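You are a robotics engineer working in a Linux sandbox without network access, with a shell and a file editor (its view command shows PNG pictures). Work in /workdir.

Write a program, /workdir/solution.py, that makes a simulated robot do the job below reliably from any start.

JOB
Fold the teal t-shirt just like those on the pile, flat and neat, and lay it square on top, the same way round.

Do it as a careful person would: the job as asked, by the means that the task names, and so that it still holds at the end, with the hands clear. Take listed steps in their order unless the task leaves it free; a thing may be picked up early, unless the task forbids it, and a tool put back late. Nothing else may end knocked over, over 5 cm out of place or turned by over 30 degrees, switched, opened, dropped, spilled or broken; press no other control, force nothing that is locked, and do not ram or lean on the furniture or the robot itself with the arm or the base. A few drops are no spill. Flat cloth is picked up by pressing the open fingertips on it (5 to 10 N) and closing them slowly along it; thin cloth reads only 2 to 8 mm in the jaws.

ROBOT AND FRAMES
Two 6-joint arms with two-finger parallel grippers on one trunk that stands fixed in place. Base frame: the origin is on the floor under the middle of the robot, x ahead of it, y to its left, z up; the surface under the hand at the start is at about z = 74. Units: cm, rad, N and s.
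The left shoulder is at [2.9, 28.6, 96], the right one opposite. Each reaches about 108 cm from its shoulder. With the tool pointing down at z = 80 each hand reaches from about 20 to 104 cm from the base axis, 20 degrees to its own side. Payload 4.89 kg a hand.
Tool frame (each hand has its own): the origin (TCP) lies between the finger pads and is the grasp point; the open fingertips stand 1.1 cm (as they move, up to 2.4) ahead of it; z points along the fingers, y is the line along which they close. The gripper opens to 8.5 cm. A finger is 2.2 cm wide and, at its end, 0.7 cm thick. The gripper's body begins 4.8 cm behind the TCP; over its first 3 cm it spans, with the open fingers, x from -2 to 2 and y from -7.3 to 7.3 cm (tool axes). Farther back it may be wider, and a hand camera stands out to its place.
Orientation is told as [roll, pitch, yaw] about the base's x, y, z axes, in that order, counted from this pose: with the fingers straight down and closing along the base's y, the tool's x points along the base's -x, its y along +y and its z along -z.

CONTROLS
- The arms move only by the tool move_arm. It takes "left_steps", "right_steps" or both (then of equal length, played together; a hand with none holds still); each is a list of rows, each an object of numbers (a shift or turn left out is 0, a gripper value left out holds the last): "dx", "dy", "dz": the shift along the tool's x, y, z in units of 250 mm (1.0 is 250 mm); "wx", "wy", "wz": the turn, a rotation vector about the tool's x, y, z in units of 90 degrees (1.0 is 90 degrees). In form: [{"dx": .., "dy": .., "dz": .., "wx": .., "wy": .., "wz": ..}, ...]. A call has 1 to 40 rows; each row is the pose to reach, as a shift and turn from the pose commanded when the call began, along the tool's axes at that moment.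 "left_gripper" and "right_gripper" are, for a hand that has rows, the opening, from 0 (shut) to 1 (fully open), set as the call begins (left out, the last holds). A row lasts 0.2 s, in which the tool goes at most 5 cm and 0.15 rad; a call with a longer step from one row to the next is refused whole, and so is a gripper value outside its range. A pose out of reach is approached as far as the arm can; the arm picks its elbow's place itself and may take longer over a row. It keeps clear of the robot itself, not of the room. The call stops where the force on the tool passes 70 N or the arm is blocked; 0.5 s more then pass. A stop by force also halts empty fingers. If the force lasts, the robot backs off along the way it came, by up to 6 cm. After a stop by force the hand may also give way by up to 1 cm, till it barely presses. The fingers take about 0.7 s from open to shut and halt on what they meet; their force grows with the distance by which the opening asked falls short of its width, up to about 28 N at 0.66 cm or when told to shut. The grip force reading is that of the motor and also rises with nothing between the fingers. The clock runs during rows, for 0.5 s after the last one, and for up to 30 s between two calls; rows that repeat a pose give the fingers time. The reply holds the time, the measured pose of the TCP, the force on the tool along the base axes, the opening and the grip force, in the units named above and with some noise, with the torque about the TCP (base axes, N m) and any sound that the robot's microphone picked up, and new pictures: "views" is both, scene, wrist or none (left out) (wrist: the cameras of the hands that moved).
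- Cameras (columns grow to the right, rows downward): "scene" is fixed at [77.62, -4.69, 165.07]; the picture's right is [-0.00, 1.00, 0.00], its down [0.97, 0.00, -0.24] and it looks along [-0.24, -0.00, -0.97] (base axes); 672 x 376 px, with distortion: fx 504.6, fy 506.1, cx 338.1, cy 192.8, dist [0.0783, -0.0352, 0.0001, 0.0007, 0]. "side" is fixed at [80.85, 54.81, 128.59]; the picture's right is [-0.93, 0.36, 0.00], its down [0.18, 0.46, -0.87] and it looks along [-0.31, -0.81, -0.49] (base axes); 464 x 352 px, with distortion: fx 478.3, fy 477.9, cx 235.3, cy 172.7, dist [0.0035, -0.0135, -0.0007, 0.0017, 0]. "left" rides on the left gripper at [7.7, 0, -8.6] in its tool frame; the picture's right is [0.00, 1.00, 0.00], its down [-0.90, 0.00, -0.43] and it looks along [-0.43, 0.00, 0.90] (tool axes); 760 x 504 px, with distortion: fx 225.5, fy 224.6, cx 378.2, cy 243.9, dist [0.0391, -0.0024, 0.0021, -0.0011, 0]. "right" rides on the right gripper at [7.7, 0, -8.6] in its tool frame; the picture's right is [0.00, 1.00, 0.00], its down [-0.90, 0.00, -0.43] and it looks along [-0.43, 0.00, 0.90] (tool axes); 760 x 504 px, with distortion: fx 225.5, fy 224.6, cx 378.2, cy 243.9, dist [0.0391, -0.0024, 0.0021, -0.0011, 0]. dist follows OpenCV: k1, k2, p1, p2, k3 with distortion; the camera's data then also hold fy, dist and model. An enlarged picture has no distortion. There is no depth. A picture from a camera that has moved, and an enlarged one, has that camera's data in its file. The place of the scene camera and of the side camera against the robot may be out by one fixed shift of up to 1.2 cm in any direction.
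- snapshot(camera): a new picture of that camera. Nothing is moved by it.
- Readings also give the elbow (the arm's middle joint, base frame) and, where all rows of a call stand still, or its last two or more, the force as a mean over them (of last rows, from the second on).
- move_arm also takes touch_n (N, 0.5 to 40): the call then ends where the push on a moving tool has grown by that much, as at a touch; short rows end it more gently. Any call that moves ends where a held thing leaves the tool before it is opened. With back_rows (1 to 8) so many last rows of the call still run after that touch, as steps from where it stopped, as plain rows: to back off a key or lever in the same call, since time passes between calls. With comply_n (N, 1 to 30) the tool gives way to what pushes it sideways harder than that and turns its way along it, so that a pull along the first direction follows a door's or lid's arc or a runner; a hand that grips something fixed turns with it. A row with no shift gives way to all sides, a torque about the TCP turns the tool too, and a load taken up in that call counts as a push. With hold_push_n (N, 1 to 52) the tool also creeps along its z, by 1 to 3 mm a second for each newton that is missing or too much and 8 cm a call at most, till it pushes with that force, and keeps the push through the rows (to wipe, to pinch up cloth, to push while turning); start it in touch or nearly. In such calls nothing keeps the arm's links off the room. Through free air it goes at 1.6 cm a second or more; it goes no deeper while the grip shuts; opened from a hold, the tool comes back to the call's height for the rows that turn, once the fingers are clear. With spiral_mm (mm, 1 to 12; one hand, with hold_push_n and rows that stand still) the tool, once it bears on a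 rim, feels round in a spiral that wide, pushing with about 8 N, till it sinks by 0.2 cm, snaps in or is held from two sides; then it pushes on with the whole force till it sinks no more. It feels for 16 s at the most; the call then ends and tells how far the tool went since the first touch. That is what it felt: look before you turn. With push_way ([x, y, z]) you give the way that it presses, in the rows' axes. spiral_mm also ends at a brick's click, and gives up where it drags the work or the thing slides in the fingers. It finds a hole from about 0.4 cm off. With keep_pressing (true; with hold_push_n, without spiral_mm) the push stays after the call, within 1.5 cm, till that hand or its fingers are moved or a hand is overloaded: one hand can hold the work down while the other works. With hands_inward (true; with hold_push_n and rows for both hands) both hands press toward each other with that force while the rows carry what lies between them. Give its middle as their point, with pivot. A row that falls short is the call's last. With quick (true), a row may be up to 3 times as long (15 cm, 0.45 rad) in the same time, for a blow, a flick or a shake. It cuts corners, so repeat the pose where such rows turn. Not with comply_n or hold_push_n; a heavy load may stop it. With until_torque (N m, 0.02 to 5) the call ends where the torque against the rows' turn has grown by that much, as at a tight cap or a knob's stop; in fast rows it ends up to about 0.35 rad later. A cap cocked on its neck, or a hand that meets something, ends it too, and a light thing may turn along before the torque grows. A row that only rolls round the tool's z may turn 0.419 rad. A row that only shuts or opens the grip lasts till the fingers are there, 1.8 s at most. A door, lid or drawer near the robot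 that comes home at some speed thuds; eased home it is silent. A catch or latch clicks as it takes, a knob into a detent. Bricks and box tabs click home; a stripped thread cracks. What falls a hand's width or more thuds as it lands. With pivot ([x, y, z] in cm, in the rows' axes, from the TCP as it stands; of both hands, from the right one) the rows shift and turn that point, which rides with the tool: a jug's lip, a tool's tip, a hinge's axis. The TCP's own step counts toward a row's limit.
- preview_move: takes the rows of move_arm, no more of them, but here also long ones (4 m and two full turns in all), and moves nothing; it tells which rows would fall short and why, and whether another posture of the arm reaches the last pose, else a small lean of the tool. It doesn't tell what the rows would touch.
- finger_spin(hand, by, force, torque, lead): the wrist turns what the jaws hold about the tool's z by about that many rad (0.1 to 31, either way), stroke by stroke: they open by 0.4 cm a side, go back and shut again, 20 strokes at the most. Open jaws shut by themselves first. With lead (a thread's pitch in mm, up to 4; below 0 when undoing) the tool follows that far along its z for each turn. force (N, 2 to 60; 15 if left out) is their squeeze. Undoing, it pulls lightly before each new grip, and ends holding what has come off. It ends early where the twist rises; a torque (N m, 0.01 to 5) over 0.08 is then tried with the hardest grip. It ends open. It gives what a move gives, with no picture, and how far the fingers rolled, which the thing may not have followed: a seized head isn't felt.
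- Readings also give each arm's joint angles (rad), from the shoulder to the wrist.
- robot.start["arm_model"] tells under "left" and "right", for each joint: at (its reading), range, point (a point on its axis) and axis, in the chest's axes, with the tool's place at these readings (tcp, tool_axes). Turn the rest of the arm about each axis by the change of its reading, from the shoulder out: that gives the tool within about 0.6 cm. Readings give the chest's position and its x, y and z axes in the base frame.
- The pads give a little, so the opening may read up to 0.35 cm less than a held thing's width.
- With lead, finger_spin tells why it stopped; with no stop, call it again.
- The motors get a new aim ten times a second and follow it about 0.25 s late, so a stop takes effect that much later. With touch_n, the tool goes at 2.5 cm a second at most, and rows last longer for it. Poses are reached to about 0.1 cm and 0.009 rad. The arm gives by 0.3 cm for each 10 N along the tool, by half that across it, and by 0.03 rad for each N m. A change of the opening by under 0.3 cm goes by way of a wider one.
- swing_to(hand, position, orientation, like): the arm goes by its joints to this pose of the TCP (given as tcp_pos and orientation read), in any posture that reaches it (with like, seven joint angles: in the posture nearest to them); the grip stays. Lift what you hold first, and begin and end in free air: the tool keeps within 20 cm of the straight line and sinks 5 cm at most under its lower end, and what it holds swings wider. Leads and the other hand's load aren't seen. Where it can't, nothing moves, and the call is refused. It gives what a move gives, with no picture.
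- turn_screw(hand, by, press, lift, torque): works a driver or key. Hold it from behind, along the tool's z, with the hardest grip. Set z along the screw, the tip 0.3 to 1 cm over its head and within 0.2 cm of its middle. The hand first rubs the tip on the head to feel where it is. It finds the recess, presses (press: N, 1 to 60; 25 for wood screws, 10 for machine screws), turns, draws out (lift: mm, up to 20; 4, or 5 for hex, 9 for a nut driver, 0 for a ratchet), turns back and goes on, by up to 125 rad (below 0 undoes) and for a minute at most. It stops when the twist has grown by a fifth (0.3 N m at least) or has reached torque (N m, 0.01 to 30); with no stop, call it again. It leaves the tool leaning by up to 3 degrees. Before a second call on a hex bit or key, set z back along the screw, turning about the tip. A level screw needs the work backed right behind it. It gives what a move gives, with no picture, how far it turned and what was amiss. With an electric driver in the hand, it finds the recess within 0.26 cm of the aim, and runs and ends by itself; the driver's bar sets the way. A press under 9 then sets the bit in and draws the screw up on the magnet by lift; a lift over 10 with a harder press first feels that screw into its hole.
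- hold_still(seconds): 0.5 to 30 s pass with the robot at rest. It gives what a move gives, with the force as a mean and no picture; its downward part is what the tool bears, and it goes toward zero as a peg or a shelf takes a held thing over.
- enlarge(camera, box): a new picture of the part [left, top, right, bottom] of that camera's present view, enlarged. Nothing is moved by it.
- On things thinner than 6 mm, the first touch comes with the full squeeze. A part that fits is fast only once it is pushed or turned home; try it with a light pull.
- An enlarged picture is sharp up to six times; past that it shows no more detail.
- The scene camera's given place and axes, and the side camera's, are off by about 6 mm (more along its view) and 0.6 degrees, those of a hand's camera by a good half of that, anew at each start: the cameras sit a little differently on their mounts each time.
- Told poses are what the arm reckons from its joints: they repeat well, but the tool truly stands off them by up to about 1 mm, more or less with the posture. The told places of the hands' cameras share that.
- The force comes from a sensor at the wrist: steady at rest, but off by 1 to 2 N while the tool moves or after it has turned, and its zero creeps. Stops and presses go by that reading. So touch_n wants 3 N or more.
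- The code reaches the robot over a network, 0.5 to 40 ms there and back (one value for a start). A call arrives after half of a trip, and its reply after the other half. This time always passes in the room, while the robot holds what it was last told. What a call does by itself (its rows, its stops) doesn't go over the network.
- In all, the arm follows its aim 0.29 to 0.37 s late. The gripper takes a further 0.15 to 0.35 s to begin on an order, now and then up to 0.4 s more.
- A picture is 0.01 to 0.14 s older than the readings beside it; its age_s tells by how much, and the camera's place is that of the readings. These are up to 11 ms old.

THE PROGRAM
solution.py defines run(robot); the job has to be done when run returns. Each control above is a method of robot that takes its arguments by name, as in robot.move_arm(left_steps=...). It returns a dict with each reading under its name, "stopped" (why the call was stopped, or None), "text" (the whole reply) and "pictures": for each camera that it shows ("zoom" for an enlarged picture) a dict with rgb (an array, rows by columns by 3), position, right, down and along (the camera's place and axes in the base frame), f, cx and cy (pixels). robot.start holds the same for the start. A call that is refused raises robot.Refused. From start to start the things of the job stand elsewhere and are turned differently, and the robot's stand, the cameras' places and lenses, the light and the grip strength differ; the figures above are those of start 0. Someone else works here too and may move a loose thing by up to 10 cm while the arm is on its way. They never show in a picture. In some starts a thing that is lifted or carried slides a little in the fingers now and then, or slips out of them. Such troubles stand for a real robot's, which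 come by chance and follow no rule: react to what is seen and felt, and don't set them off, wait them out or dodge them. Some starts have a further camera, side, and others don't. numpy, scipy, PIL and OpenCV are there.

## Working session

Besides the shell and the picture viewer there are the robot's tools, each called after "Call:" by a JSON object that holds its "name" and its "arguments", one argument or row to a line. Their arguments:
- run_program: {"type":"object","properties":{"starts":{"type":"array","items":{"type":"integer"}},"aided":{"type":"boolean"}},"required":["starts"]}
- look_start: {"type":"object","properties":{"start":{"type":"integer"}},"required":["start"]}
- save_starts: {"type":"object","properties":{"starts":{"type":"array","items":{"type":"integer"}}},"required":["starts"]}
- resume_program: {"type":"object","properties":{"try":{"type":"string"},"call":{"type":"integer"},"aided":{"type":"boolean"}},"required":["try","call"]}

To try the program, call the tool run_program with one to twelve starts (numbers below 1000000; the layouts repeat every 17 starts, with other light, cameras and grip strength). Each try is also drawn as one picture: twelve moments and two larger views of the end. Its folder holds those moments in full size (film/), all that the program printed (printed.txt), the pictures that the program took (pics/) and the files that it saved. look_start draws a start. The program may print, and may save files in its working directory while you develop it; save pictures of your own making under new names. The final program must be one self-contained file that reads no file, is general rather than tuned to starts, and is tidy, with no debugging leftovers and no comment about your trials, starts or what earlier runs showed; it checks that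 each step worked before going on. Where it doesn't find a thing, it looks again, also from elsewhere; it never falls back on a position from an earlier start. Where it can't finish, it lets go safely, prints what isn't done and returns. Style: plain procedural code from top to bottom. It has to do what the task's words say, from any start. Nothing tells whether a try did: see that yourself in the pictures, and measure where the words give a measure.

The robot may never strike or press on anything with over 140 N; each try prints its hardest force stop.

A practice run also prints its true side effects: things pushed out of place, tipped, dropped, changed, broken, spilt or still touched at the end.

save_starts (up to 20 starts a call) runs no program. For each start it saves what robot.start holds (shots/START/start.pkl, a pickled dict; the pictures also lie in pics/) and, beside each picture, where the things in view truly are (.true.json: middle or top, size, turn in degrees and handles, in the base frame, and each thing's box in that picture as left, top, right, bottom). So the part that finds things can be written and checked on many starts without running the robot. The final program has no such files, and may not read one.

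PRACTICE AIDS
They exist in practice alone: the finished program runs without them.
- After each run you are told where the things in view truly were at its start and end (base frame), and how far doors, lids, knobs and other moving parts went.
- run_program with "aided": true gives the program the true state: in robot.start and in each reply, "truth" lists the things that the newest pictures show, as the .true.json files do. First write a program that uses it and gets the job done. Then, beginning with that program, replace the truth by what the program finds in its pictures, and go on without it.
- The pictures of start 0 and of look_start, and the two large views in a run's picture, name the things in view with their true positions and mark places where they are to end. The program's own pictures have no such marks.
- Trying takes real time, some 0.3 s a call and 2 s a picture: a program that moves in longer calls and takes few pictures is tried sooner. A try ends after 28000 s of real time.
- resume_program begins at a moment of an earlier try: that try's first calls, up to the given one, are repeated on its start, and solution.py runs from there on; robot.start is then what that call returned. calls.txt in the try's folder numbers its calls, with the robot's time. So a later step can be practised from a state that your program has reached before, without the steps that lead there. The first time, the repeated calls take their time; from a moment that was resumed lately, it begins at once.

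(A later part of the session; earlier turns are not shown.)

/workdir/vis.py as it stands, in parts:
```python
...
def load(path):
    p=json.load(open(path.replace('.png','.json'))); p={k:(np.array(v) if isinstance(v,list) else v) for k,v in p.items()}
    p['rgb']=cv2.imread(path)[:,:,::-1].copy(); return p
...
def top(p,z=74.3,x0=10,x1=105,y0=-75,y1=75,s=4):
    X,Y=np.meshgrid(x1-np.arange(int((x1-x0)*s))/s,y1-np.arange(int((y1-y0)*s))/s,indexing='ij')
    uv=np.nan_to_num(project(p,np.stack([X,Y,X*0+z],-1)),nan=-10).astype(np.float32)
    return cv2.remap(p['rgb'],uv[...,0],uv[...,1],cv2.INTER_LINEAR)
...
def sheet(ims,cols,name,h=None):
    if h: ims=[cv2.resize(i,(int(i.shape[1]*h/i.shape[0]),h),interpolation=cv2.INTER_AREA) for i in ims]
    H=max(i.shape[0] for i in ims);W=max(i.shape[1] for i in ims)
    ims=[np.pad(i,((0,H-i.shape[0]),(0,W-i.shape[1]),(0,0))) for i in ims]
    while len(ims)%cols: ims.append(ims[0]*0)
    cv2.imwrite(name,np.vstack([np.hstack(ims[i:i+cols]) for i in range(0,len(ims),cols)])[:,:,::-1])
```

View /workdir/tmp/b.png

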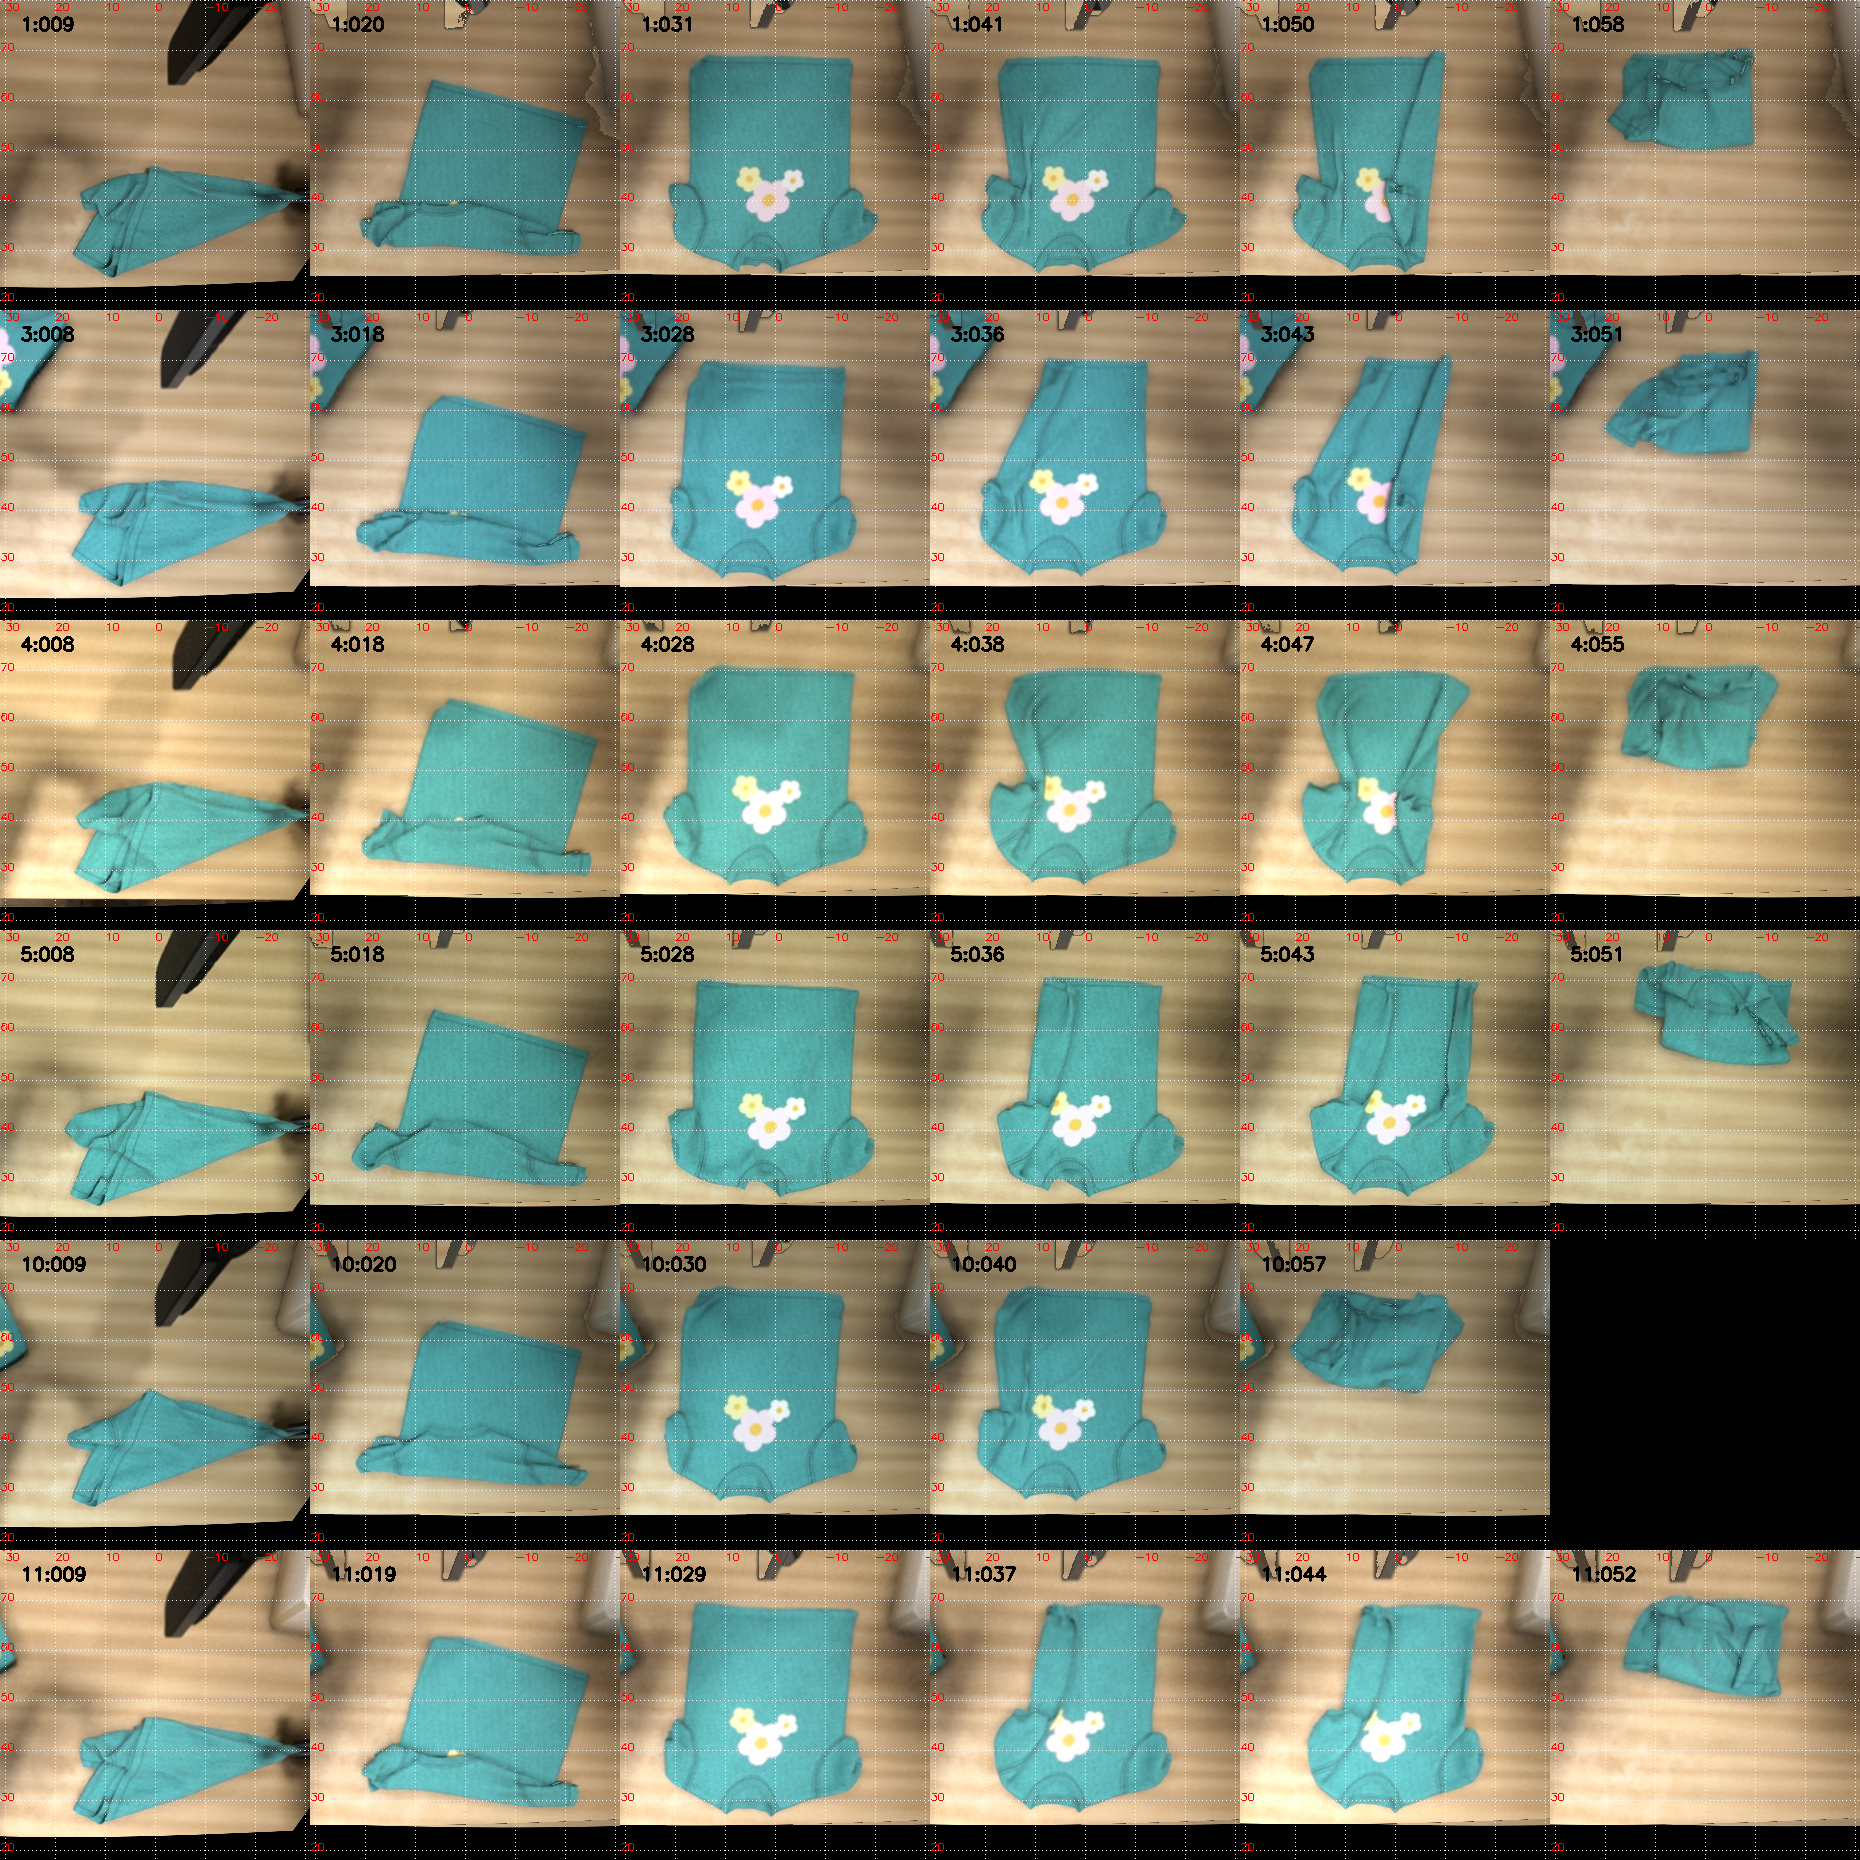

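View /workdir/tmp/a.png

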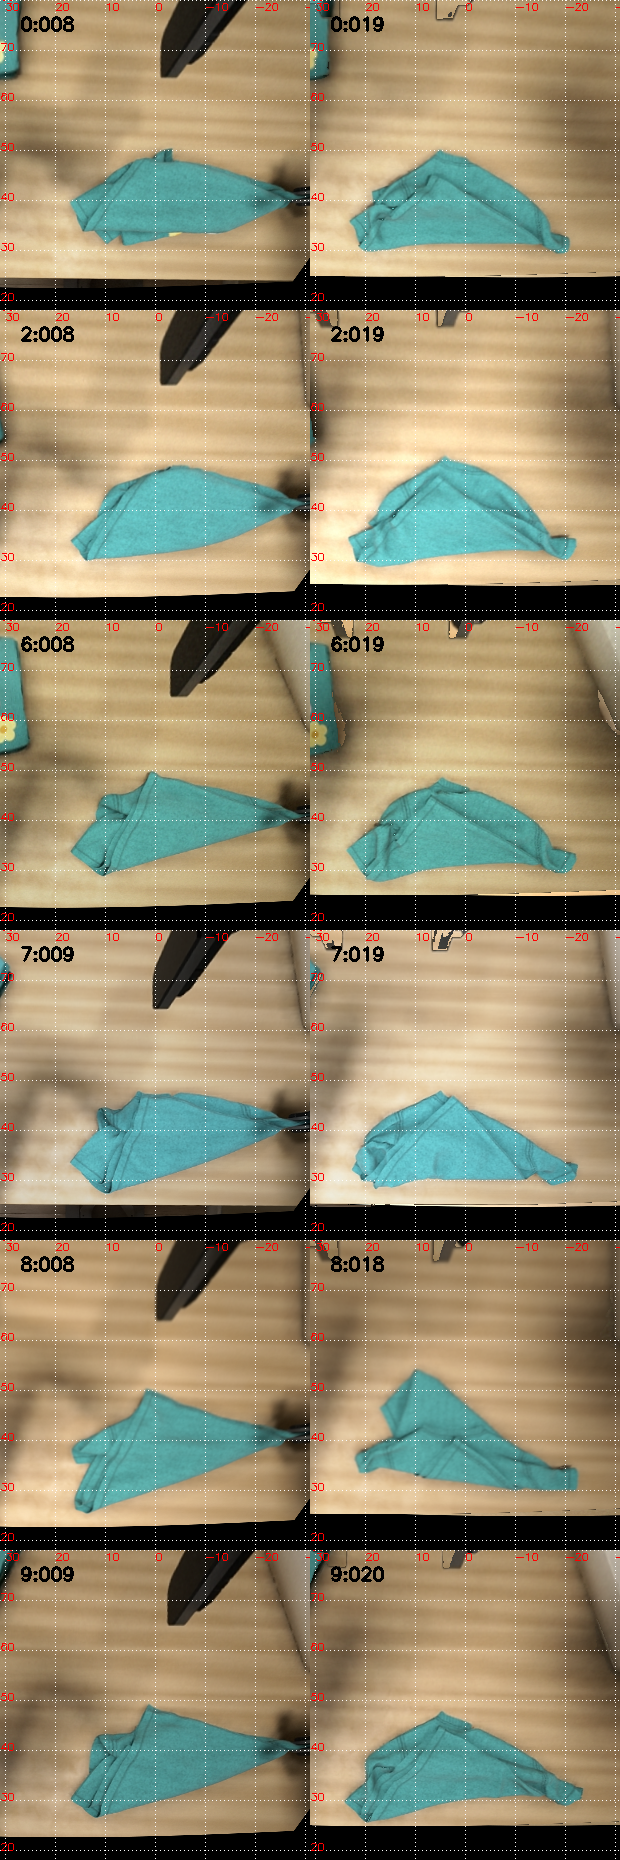

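```bash
cd /workdir; sed -n '/--- hem/,$p' runs/005_start1/log.txt | cut -c1-230 | sed 's/stopped in row.*changed/TOUCH/'; python3 -c "
from vis import *
import glob
ims=[]
for s in (1,3,4,5,10,11):
    fs=sorted(glob.glob(f'runs/005_start{s}/pics/*.png'))
    Z=[f for f in fs if 'zoom' in f]; Sd=[f for f in fs if 'side' in f][-1]; Rr=[f for f in fs if 'right' in f]
    ims+=[load(Z[0])['rgb'],load(Rr[-1])['rgb'],load(Sd)['rgb'],load(Z[1])['rgb']]
sheet(ims,4,'tmp/a.png',h=330)
"
```

```text
--- hem
t=41.7 real 4  ('left', [62.9, 6.03, 77.41], [2.0, -0.3, -1.2], 3.52, 0.2) ('right', [55.3, -22.83, 77.39], [0.4, 1.2, 1.0], 3.56, 0.1)
t=42.6 real 6  ('left', [62.85, 6.03, 76.54], [1.8, -0.2, 2.4], 3.56, 0.1) ('right', [55.31, -22.79, 76.52], [-1.1, 0.8, 3.8], 3.56, 0.1)
t=48.5 real 49  ('left', [62.87, 5.95, 76.65], [-1.4, -2.3, 8.8], 0.36, 30.3) ('right', [55.27, -22.73, 76.63], [0.6, 2.2, 7.3], 0.28, 13.9)
t=51.5 real 24  ('left', [40.02, 12.97, 118.1], [1.0, -0.4, -1.3], 0.36, 30.9) ('right', [40.12, -12.78, 118.12], [-0.5, 1.5, 0.9], 0.28, 14.2)
t=53.7 real 15 TOUCH by as much ('left', [40.08, 15.91, 118.11], [0.0, -2.6, 0.0], 0.36, 30.5) ('right', [40.14, -15.71, 118.11], [-0.6, 3.1, -0.5], 0.28, 13.9)
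TRUE [39.2, 2.4, 95.5] [[40.2, -15.7, 115.5], [40.2, 15.9, 115.6], [41.0, 19.6, 84.1], [40.2, -16.5, 81.3]] [40.9, 5.1, 76.1] 0.13 117.1 [[35.2, 20.0, 82.3], [38.0, -15.8, 81.7], [41.2, -16.6, 82.6], [41.2, 20.2, 88.1]]
t=58.4 real 36  ('left', [68.21, 15.37, 76.82], [-1.2, -1.2, 0.5], 0.36, 30.5) ('right', [68.14, -15.56, 76.85], [-2.1, 2.9, 6.1], 0.28, 14.8)
t=60.8 real 23  ('left', [68.19, 15.35, 76.9], [-1.7, 0.3, 2.6], 3.6, 0.0) ('right', [68.2, -15.55, 77.0], [-1.2, 0.2, 2.8], 3.48, 0.0)
t=63.7 real 8  ('left', [51.97, 15.02, 116.02], [-1.0, 0.4, 1.6], 3.56, 0.0) ('right', [51.97, -15.0, 115.96], [0.7, -0.8, -1.4], 3.48, 0.0)
TRUE [46.9, 1.7, 74.5] [[68.5, -15.0, 74.2], [67.2, 15.4, 74.1], [38.9, 16.8, 74.1], [36.4, -19.6, 74.3]] [27.8, 3.7, 74.8] 0.91 77.6 [[32.7, 19.4, 75.0], [33.7, -17.4, 74.6], [68.5, -15.0, 74.2], [68.9, 14.4, 74.9]]
--- sides
sleeve 14.016615791395273 30.285260140147525 41.4026429479456
t=65.6 real 2  ('right', [47.96, -28.13, 100.11], [1.0, -0.3, -0.7], 3.48, 0.0)
t=68.3 real 3  ('left', [44.57, 12.29, 77.43], [-0.9, 0.2, 1.0], 4.04, 0.0)
t=69.7 real 10 TOUCH by as much ('left', [44.57, 12.24, 76.51], [-0.3, 0.6, 1.8], 4.04, 0.2)
t=75.6 real 55  ('left', [44.62, 12.26, 76.68], [-0.5, 0.6, 7.0], 0.44, 7.1)
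t=77.9 real 20  ('left', [44.37, 10.78, 77.19], [0.9, 0.5, 0.0], 0.4, 4.7)
t=79.4 real 10  ('left', [44.35, 10.79, 77.14], [-0.1, 0.5, 0.0], 4.0, 0.1)
t=82.1 real 10  ('left', [51.95, 14.96, 115.74], [-0.4, -0.2, 0.6], 4.0, 0.1) ('right', [51.95, -14.96, 115.99], [0.4, -0.7, -1.1], 3.48, 0.1)
TRUE [46.9, 2.1, 74.5] [[68.1, -14.6, 74.2], [67.6, 15.8, 74.1], [39.8, 16.5, 74.1], [36.3, -19.2, 74.3]] [27.8, 4.3, 74.7] 0.87 77.5 [[32.4, 18.3, 74.7], [34.5, -17.8, 74.6], [68.1, -14.6, 74.2], [68.4, 15.8, 74.7]]
sleeve 22.462826664637173 29.606822156970257 41.4026429479456
t=84.0 real 2  ('left', [48.03, 27.98, 99.75], [0.6, -0.2, 0.3], 4.0, 0.0)
t=86.8 real 5  ('right', [42.61, -16.39, 77.45], [1.3, -0.9, -0.7], 3.96, 0.0)
t=88.2 real 8 TOUCH by as muc ('right', [42.61, -16.37, 76.46], [-0.5, -0.7, 2.4], 3.96, 0.0)
t=90.3 real 13  ('right', [42.63, -16.34, 76.59], [0.4, 1.8, 7.2], 0.32, 30.4)
t=93.4 real 20  ('right', [44.29, 2.19, 77.04], [0.0, -0.8, 1.5], 0.32, 30.9)
t=94.7 real 8  ('right', [44.28, 2.19, 77.03], [-0.5, 0.0, 0.1], 4.04, 0.1)
t=97.4 real 13  ('left', [52.08, 14.99, 115.73], [0.7, 0.1, -0.5], 4.0, 0.0) ('right', [51.96, -14.8, 115.72], [-0.6, -0.4, 0.2], 4.04, 0.2)
TRUE [47.2, 4.1, 74.7] [[69.0, -7.0, 75.0], [67.6, 15.8, 74.2], [39.7, 16.6, 74.1], [41.6, -3.2, 75.6]] [27.8, 3.5, 74.2] 0.68 77.5 [[28.5, -5.2, 74.6], [68.7, -9.1, 75.1], [68.4, 15.8, 74.7], [33.1, 18.8, 74.8]]
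--- cross
t=100.3 real 4  ('left', [31.22, 11.21, 77.76], [0.3, -0.3, 0.4], 3.0, 0.1) ('right', [29.87, -4.33, 77.68], [-0.3, 0.1, -0.5], 3.04, 0.0)
t=101.2 real 6  ('left', [31.22, 11.19, 76.63], [0.5, 0.1, 2.9], 3.04, 0.5) ('right', [29.9, -4.16, 76.53], [-2.3, 2.0, 13.4], 3.16, 1.6)
t=103.3 real 23  ('left', [31.26, 11.11, 76.66], [0.2, -2.9, 6.1], 0.4, 19.3) ('right', [29.95, -4.23, 76.67], [-0.2, 2.0, 8.0], 0.36, 30.9)
t=107.4 real 70  ('left', [67.4, 8.18, 77.2], [-3.2, -1.7, 5.7], 0.36, 30.8) ('right', [66.02, -7.55, 77.64], [-5.0, 3.6, 20.1], 0.36, 30.7)
t=110.2 real 48  ('left', [67.48, 8.09, 77.35], [-1.2, 0.0, -0.2], 3.04, 0.0) ('right', [66.24, -7.57, 77.87], [-0.3, -0.7, 3.8], 3.04, 0.0)
t=113.1 real 25  ('left', [52.07, 15.21, 115.68], [0.0, 0.2, 0.0], 3.04, 0.0) ('right', [52.06, -14.88, 115.71], [-1.3, 0.1, 0.0], 3.04, 0.0)
TRUE [60.6, 2.6, 75.3] [[69.9, -5.9, 74.7], [68.7, 14.6, 74.2], [54.2, 13.8, 78.2], [62.3, -7.1, 75.1]] [62.1, 0.6, 76.5] 0.32 80.2 [[52.5, 16.1, 75.9], [51.7, -8.7, 75.5], [69.8, -8.9, 75.2], [69.5, 14.6, 74.7]]
--- carry
t=114.8 real 2  ('right', [49.99, -25.01, 99.8], [-0.2, 0.5, 0.4], 3.04, 0.1)
t=117.9 real 3  ('left', [53.02, 3.76, 78.57], [-1.4, 0.2, 0.9], 6.04, 0.1)
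t=119.9 real 11 TOUCH by as much ('left', [53.05, 3.75, 76.35], [-0.1, 0.5, 2.8], 6.08, 0.6)
t=122.6 real 31  ('left', [53.03, 3.71, 76.88], [1.2, -1.3, 5.7], 0.56, 30.7)
t=125.7 real 33  ('left', [67.13, 2.5, 105.84], [1.7, 0.0, -0.7], 0.52, 31.0)
t=130.2 real 41  ('left', [87.57, 47.63, 105.78], [1.1, -0.3, -0.2], 0.52, 31.3)
TRUE [87.9, 47.7, 92.7] [[90.8, 45.9, 81.6], [87.9, 53.7, 86.4], [85.2, 57.1, 84.5], [85.9, 38.7, 78.5]] [92.1, 52.5, 86.0] 0.15 106.0 [[81.4, 53.0, 91.9], [82.5, 38.0, 86.8], [97.6, 46.1, 84.2], [89.0, 58.4, 87.0]]
t=133.9 real 41  ('left', [69.35, 40.31, 81.7], [3.4, -0.3, 1.0], 0.52, 30.5)
t=135.4 real 9  ('left', [69.34, 40.31, 81.69], [2.7, -0.4, 1.1], 4.04, 0.1)
t=139.9 real 8  ('left', [80.06, 44.57, 103.62], [0.7, -0.9, -1.5], 4.04, 0.1)
TRUE [79.9, 44.2, 79.8] [[90.3, 45.5, 78.3], [81.6, 54.5, 78.3], [79.4, 55.0, 76.1], [86.2, 39.8, 78.3]] [84.5, 52.0, 79.8] 0.29 83.3 [[67.7, 42.2, 80.2], [83.5, 33.5, 78.5], [94.1, 40.5, 79.1], [79.7, 58.6, 78.3]]
```

View /workdir/tmp/a.png

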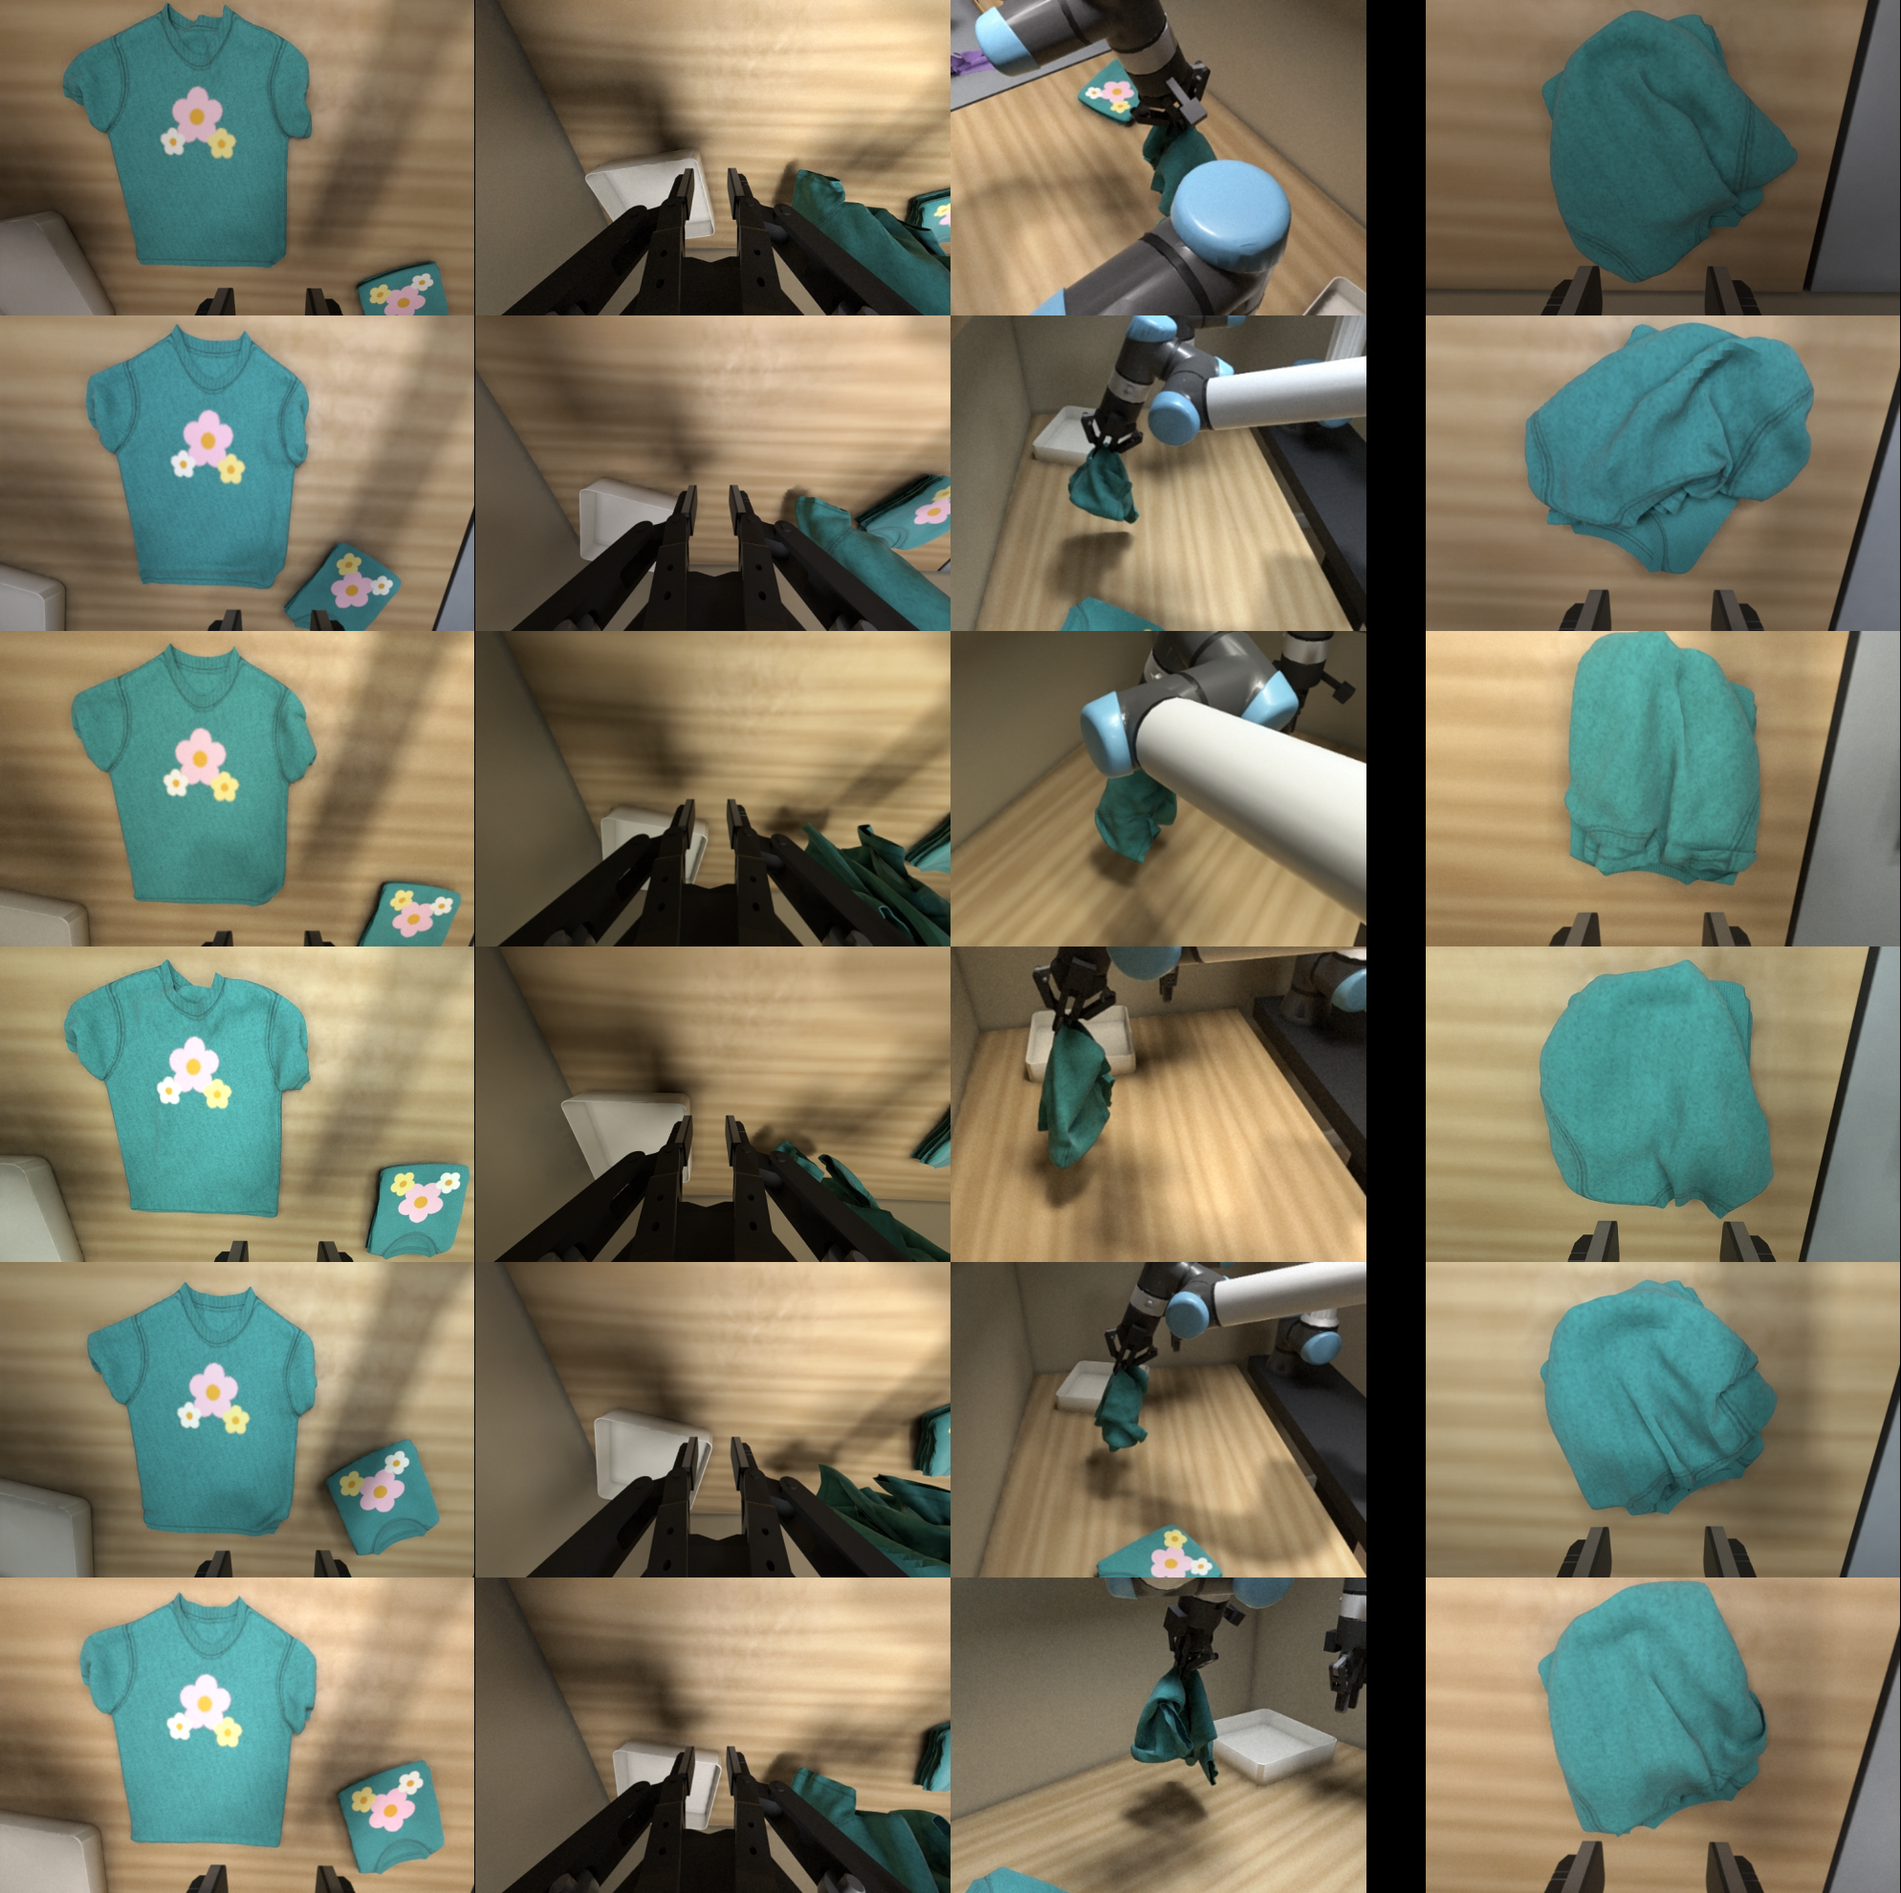

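```bash
cd /workdir; python3 -c "
from vis import *
import glob
ims=[]
for s in (1,3,5):
    fs=sorted(glob.glob(f'runs/005_start{s}/pics/*.png'))
    Z=[f for f in fs if 'zoom' in f]; L=[f for f in fs if 'left' in f]; R=[f for f in fs if 'right' in f]
    ims+=[cv2.resize(load(Z[0])['rgb'][:260,80:560],None,fx=1.5,fy=1.5),load(L[3])['rgb']]
for s in (6,7):
    fs=sorted(glob.glob(f'runs/004_start{s}/pics/*_left.png'))
    ims.append(top(load(fs[1]),x0=22,x1=58,y0=-30,y1=22,s=12))
sheet(ims,2,'tmp/a.png',h=400)
"
python3 -c "
import json,numpy as np
for s in range(17):
    T=[t for c in ('scene','left') for t in json.load(open(f'shots/{s}/pics/000_{c}.true.json'))['things'] if t['name'].startswith('folded')]
    p=max(T,key=lambda t:t['centre'][2]); a=np.radians(p['yaw']+90); u=np.array([np.cos(a),np.sin(a)]); e=np.array([-u[1],u[0]]); c=np.array(p['centre'][:2])
    print(s,c,p['yaw']+90,{n:round(float(np.linalg.norm(c+i*u+j*e-[6,-42]))) for n,i,j in (('nearR',-10,-8),('nearM',-10,0),('nearL',-10,8),('farR',10,-8),('midR',0,-8))})
"
```

```text
0 [74.4 35.5] 1.0 {'nearR': 91, 'nearM': 97, 'nearL': 103, 'farR': 105, 'midR': 98}
1 [80.  44.5] 22.0 {'nearR': 101, 'nearM': 105, 'nearL': 109, 'farR': 120, 'midR': 110}
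2 [61.9 40. ] 12.0 {'nearR': 86, 'nearM': 92, 'nearL': 98, 'farR': 102, 'midR': 94}
3 [72.1 29.9] -31.0 {'nearR': 88, 'nearM': 96, 'nearL': 104, 'farR': 93, 'midR': 90}
4 [76.2 45.7] -8.0 {'nearR': 100, 'nearM': 108, 'nearL': 115, 'farR': 111, 'midR': 106}
5 [68.2 44.6] 3.0 {'nearR': 94, 'nearM': 101, 'nearL': 107, 'farR': 107, 'midR': 101}
6 [63.2 35.1] 9.0 {'nearR': 83, 'nearM': 89, 'nearL': 95, 'farR': 98, 'midR': 91}
7 [66.6 40.9] -24.0 {'nearR': 93, 'nearM': 101, 'nearL': 109, 'farR': 98, 'midR': 95}
8 [71.3 43.9] 20.0 {'nearR': 95, 'nearM': 100, 'nearL': 105, 'farR': 113, 'midR': 104}
9 [77.8 37.1] -20.0 {'nearR': 96, 'nearM': 103, 'nearL': 111, 'farR': 104, 'midR': 99}
10 [62.8 37.4] 29.0 {'nearR': 85, 'nearM': 89, 'nearL': 93, 'farR': 104, 'midR': 94}
11 [63.7 39.5] 23.0 {'nearR': 87, 'nearM': 92, 'nearL': 96, 'farR': 105, 'midR': 96}
12 [70.5 28.4] 17.0 {'nearR': 83, 'nearM': 87, 'nearL': 92, 'farR': 101, 'midR': 92}
13 [60.9 33.8] -15.0 {'nearR': 83, 'nearM': 91, 'nearL': 98, 'farR': 91, 'midR': 86}
14 [57.2 50.2] 0.0 {'nearR': 94, 'nearM': 101, 'nearL': 108, 'farR': 104, 'midR': 99}
15 [57.3 48.7] -10.0 {'nearR': 94, 'nearM': 101, 'nearL': 109, 'farR': 101, 'midR': 97}
16 [71.9 44.5] 23.0 {'nearR': 96, 'nearM': 100, 'nearL': 105, 'farR': 114, 'midR': 105}
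```

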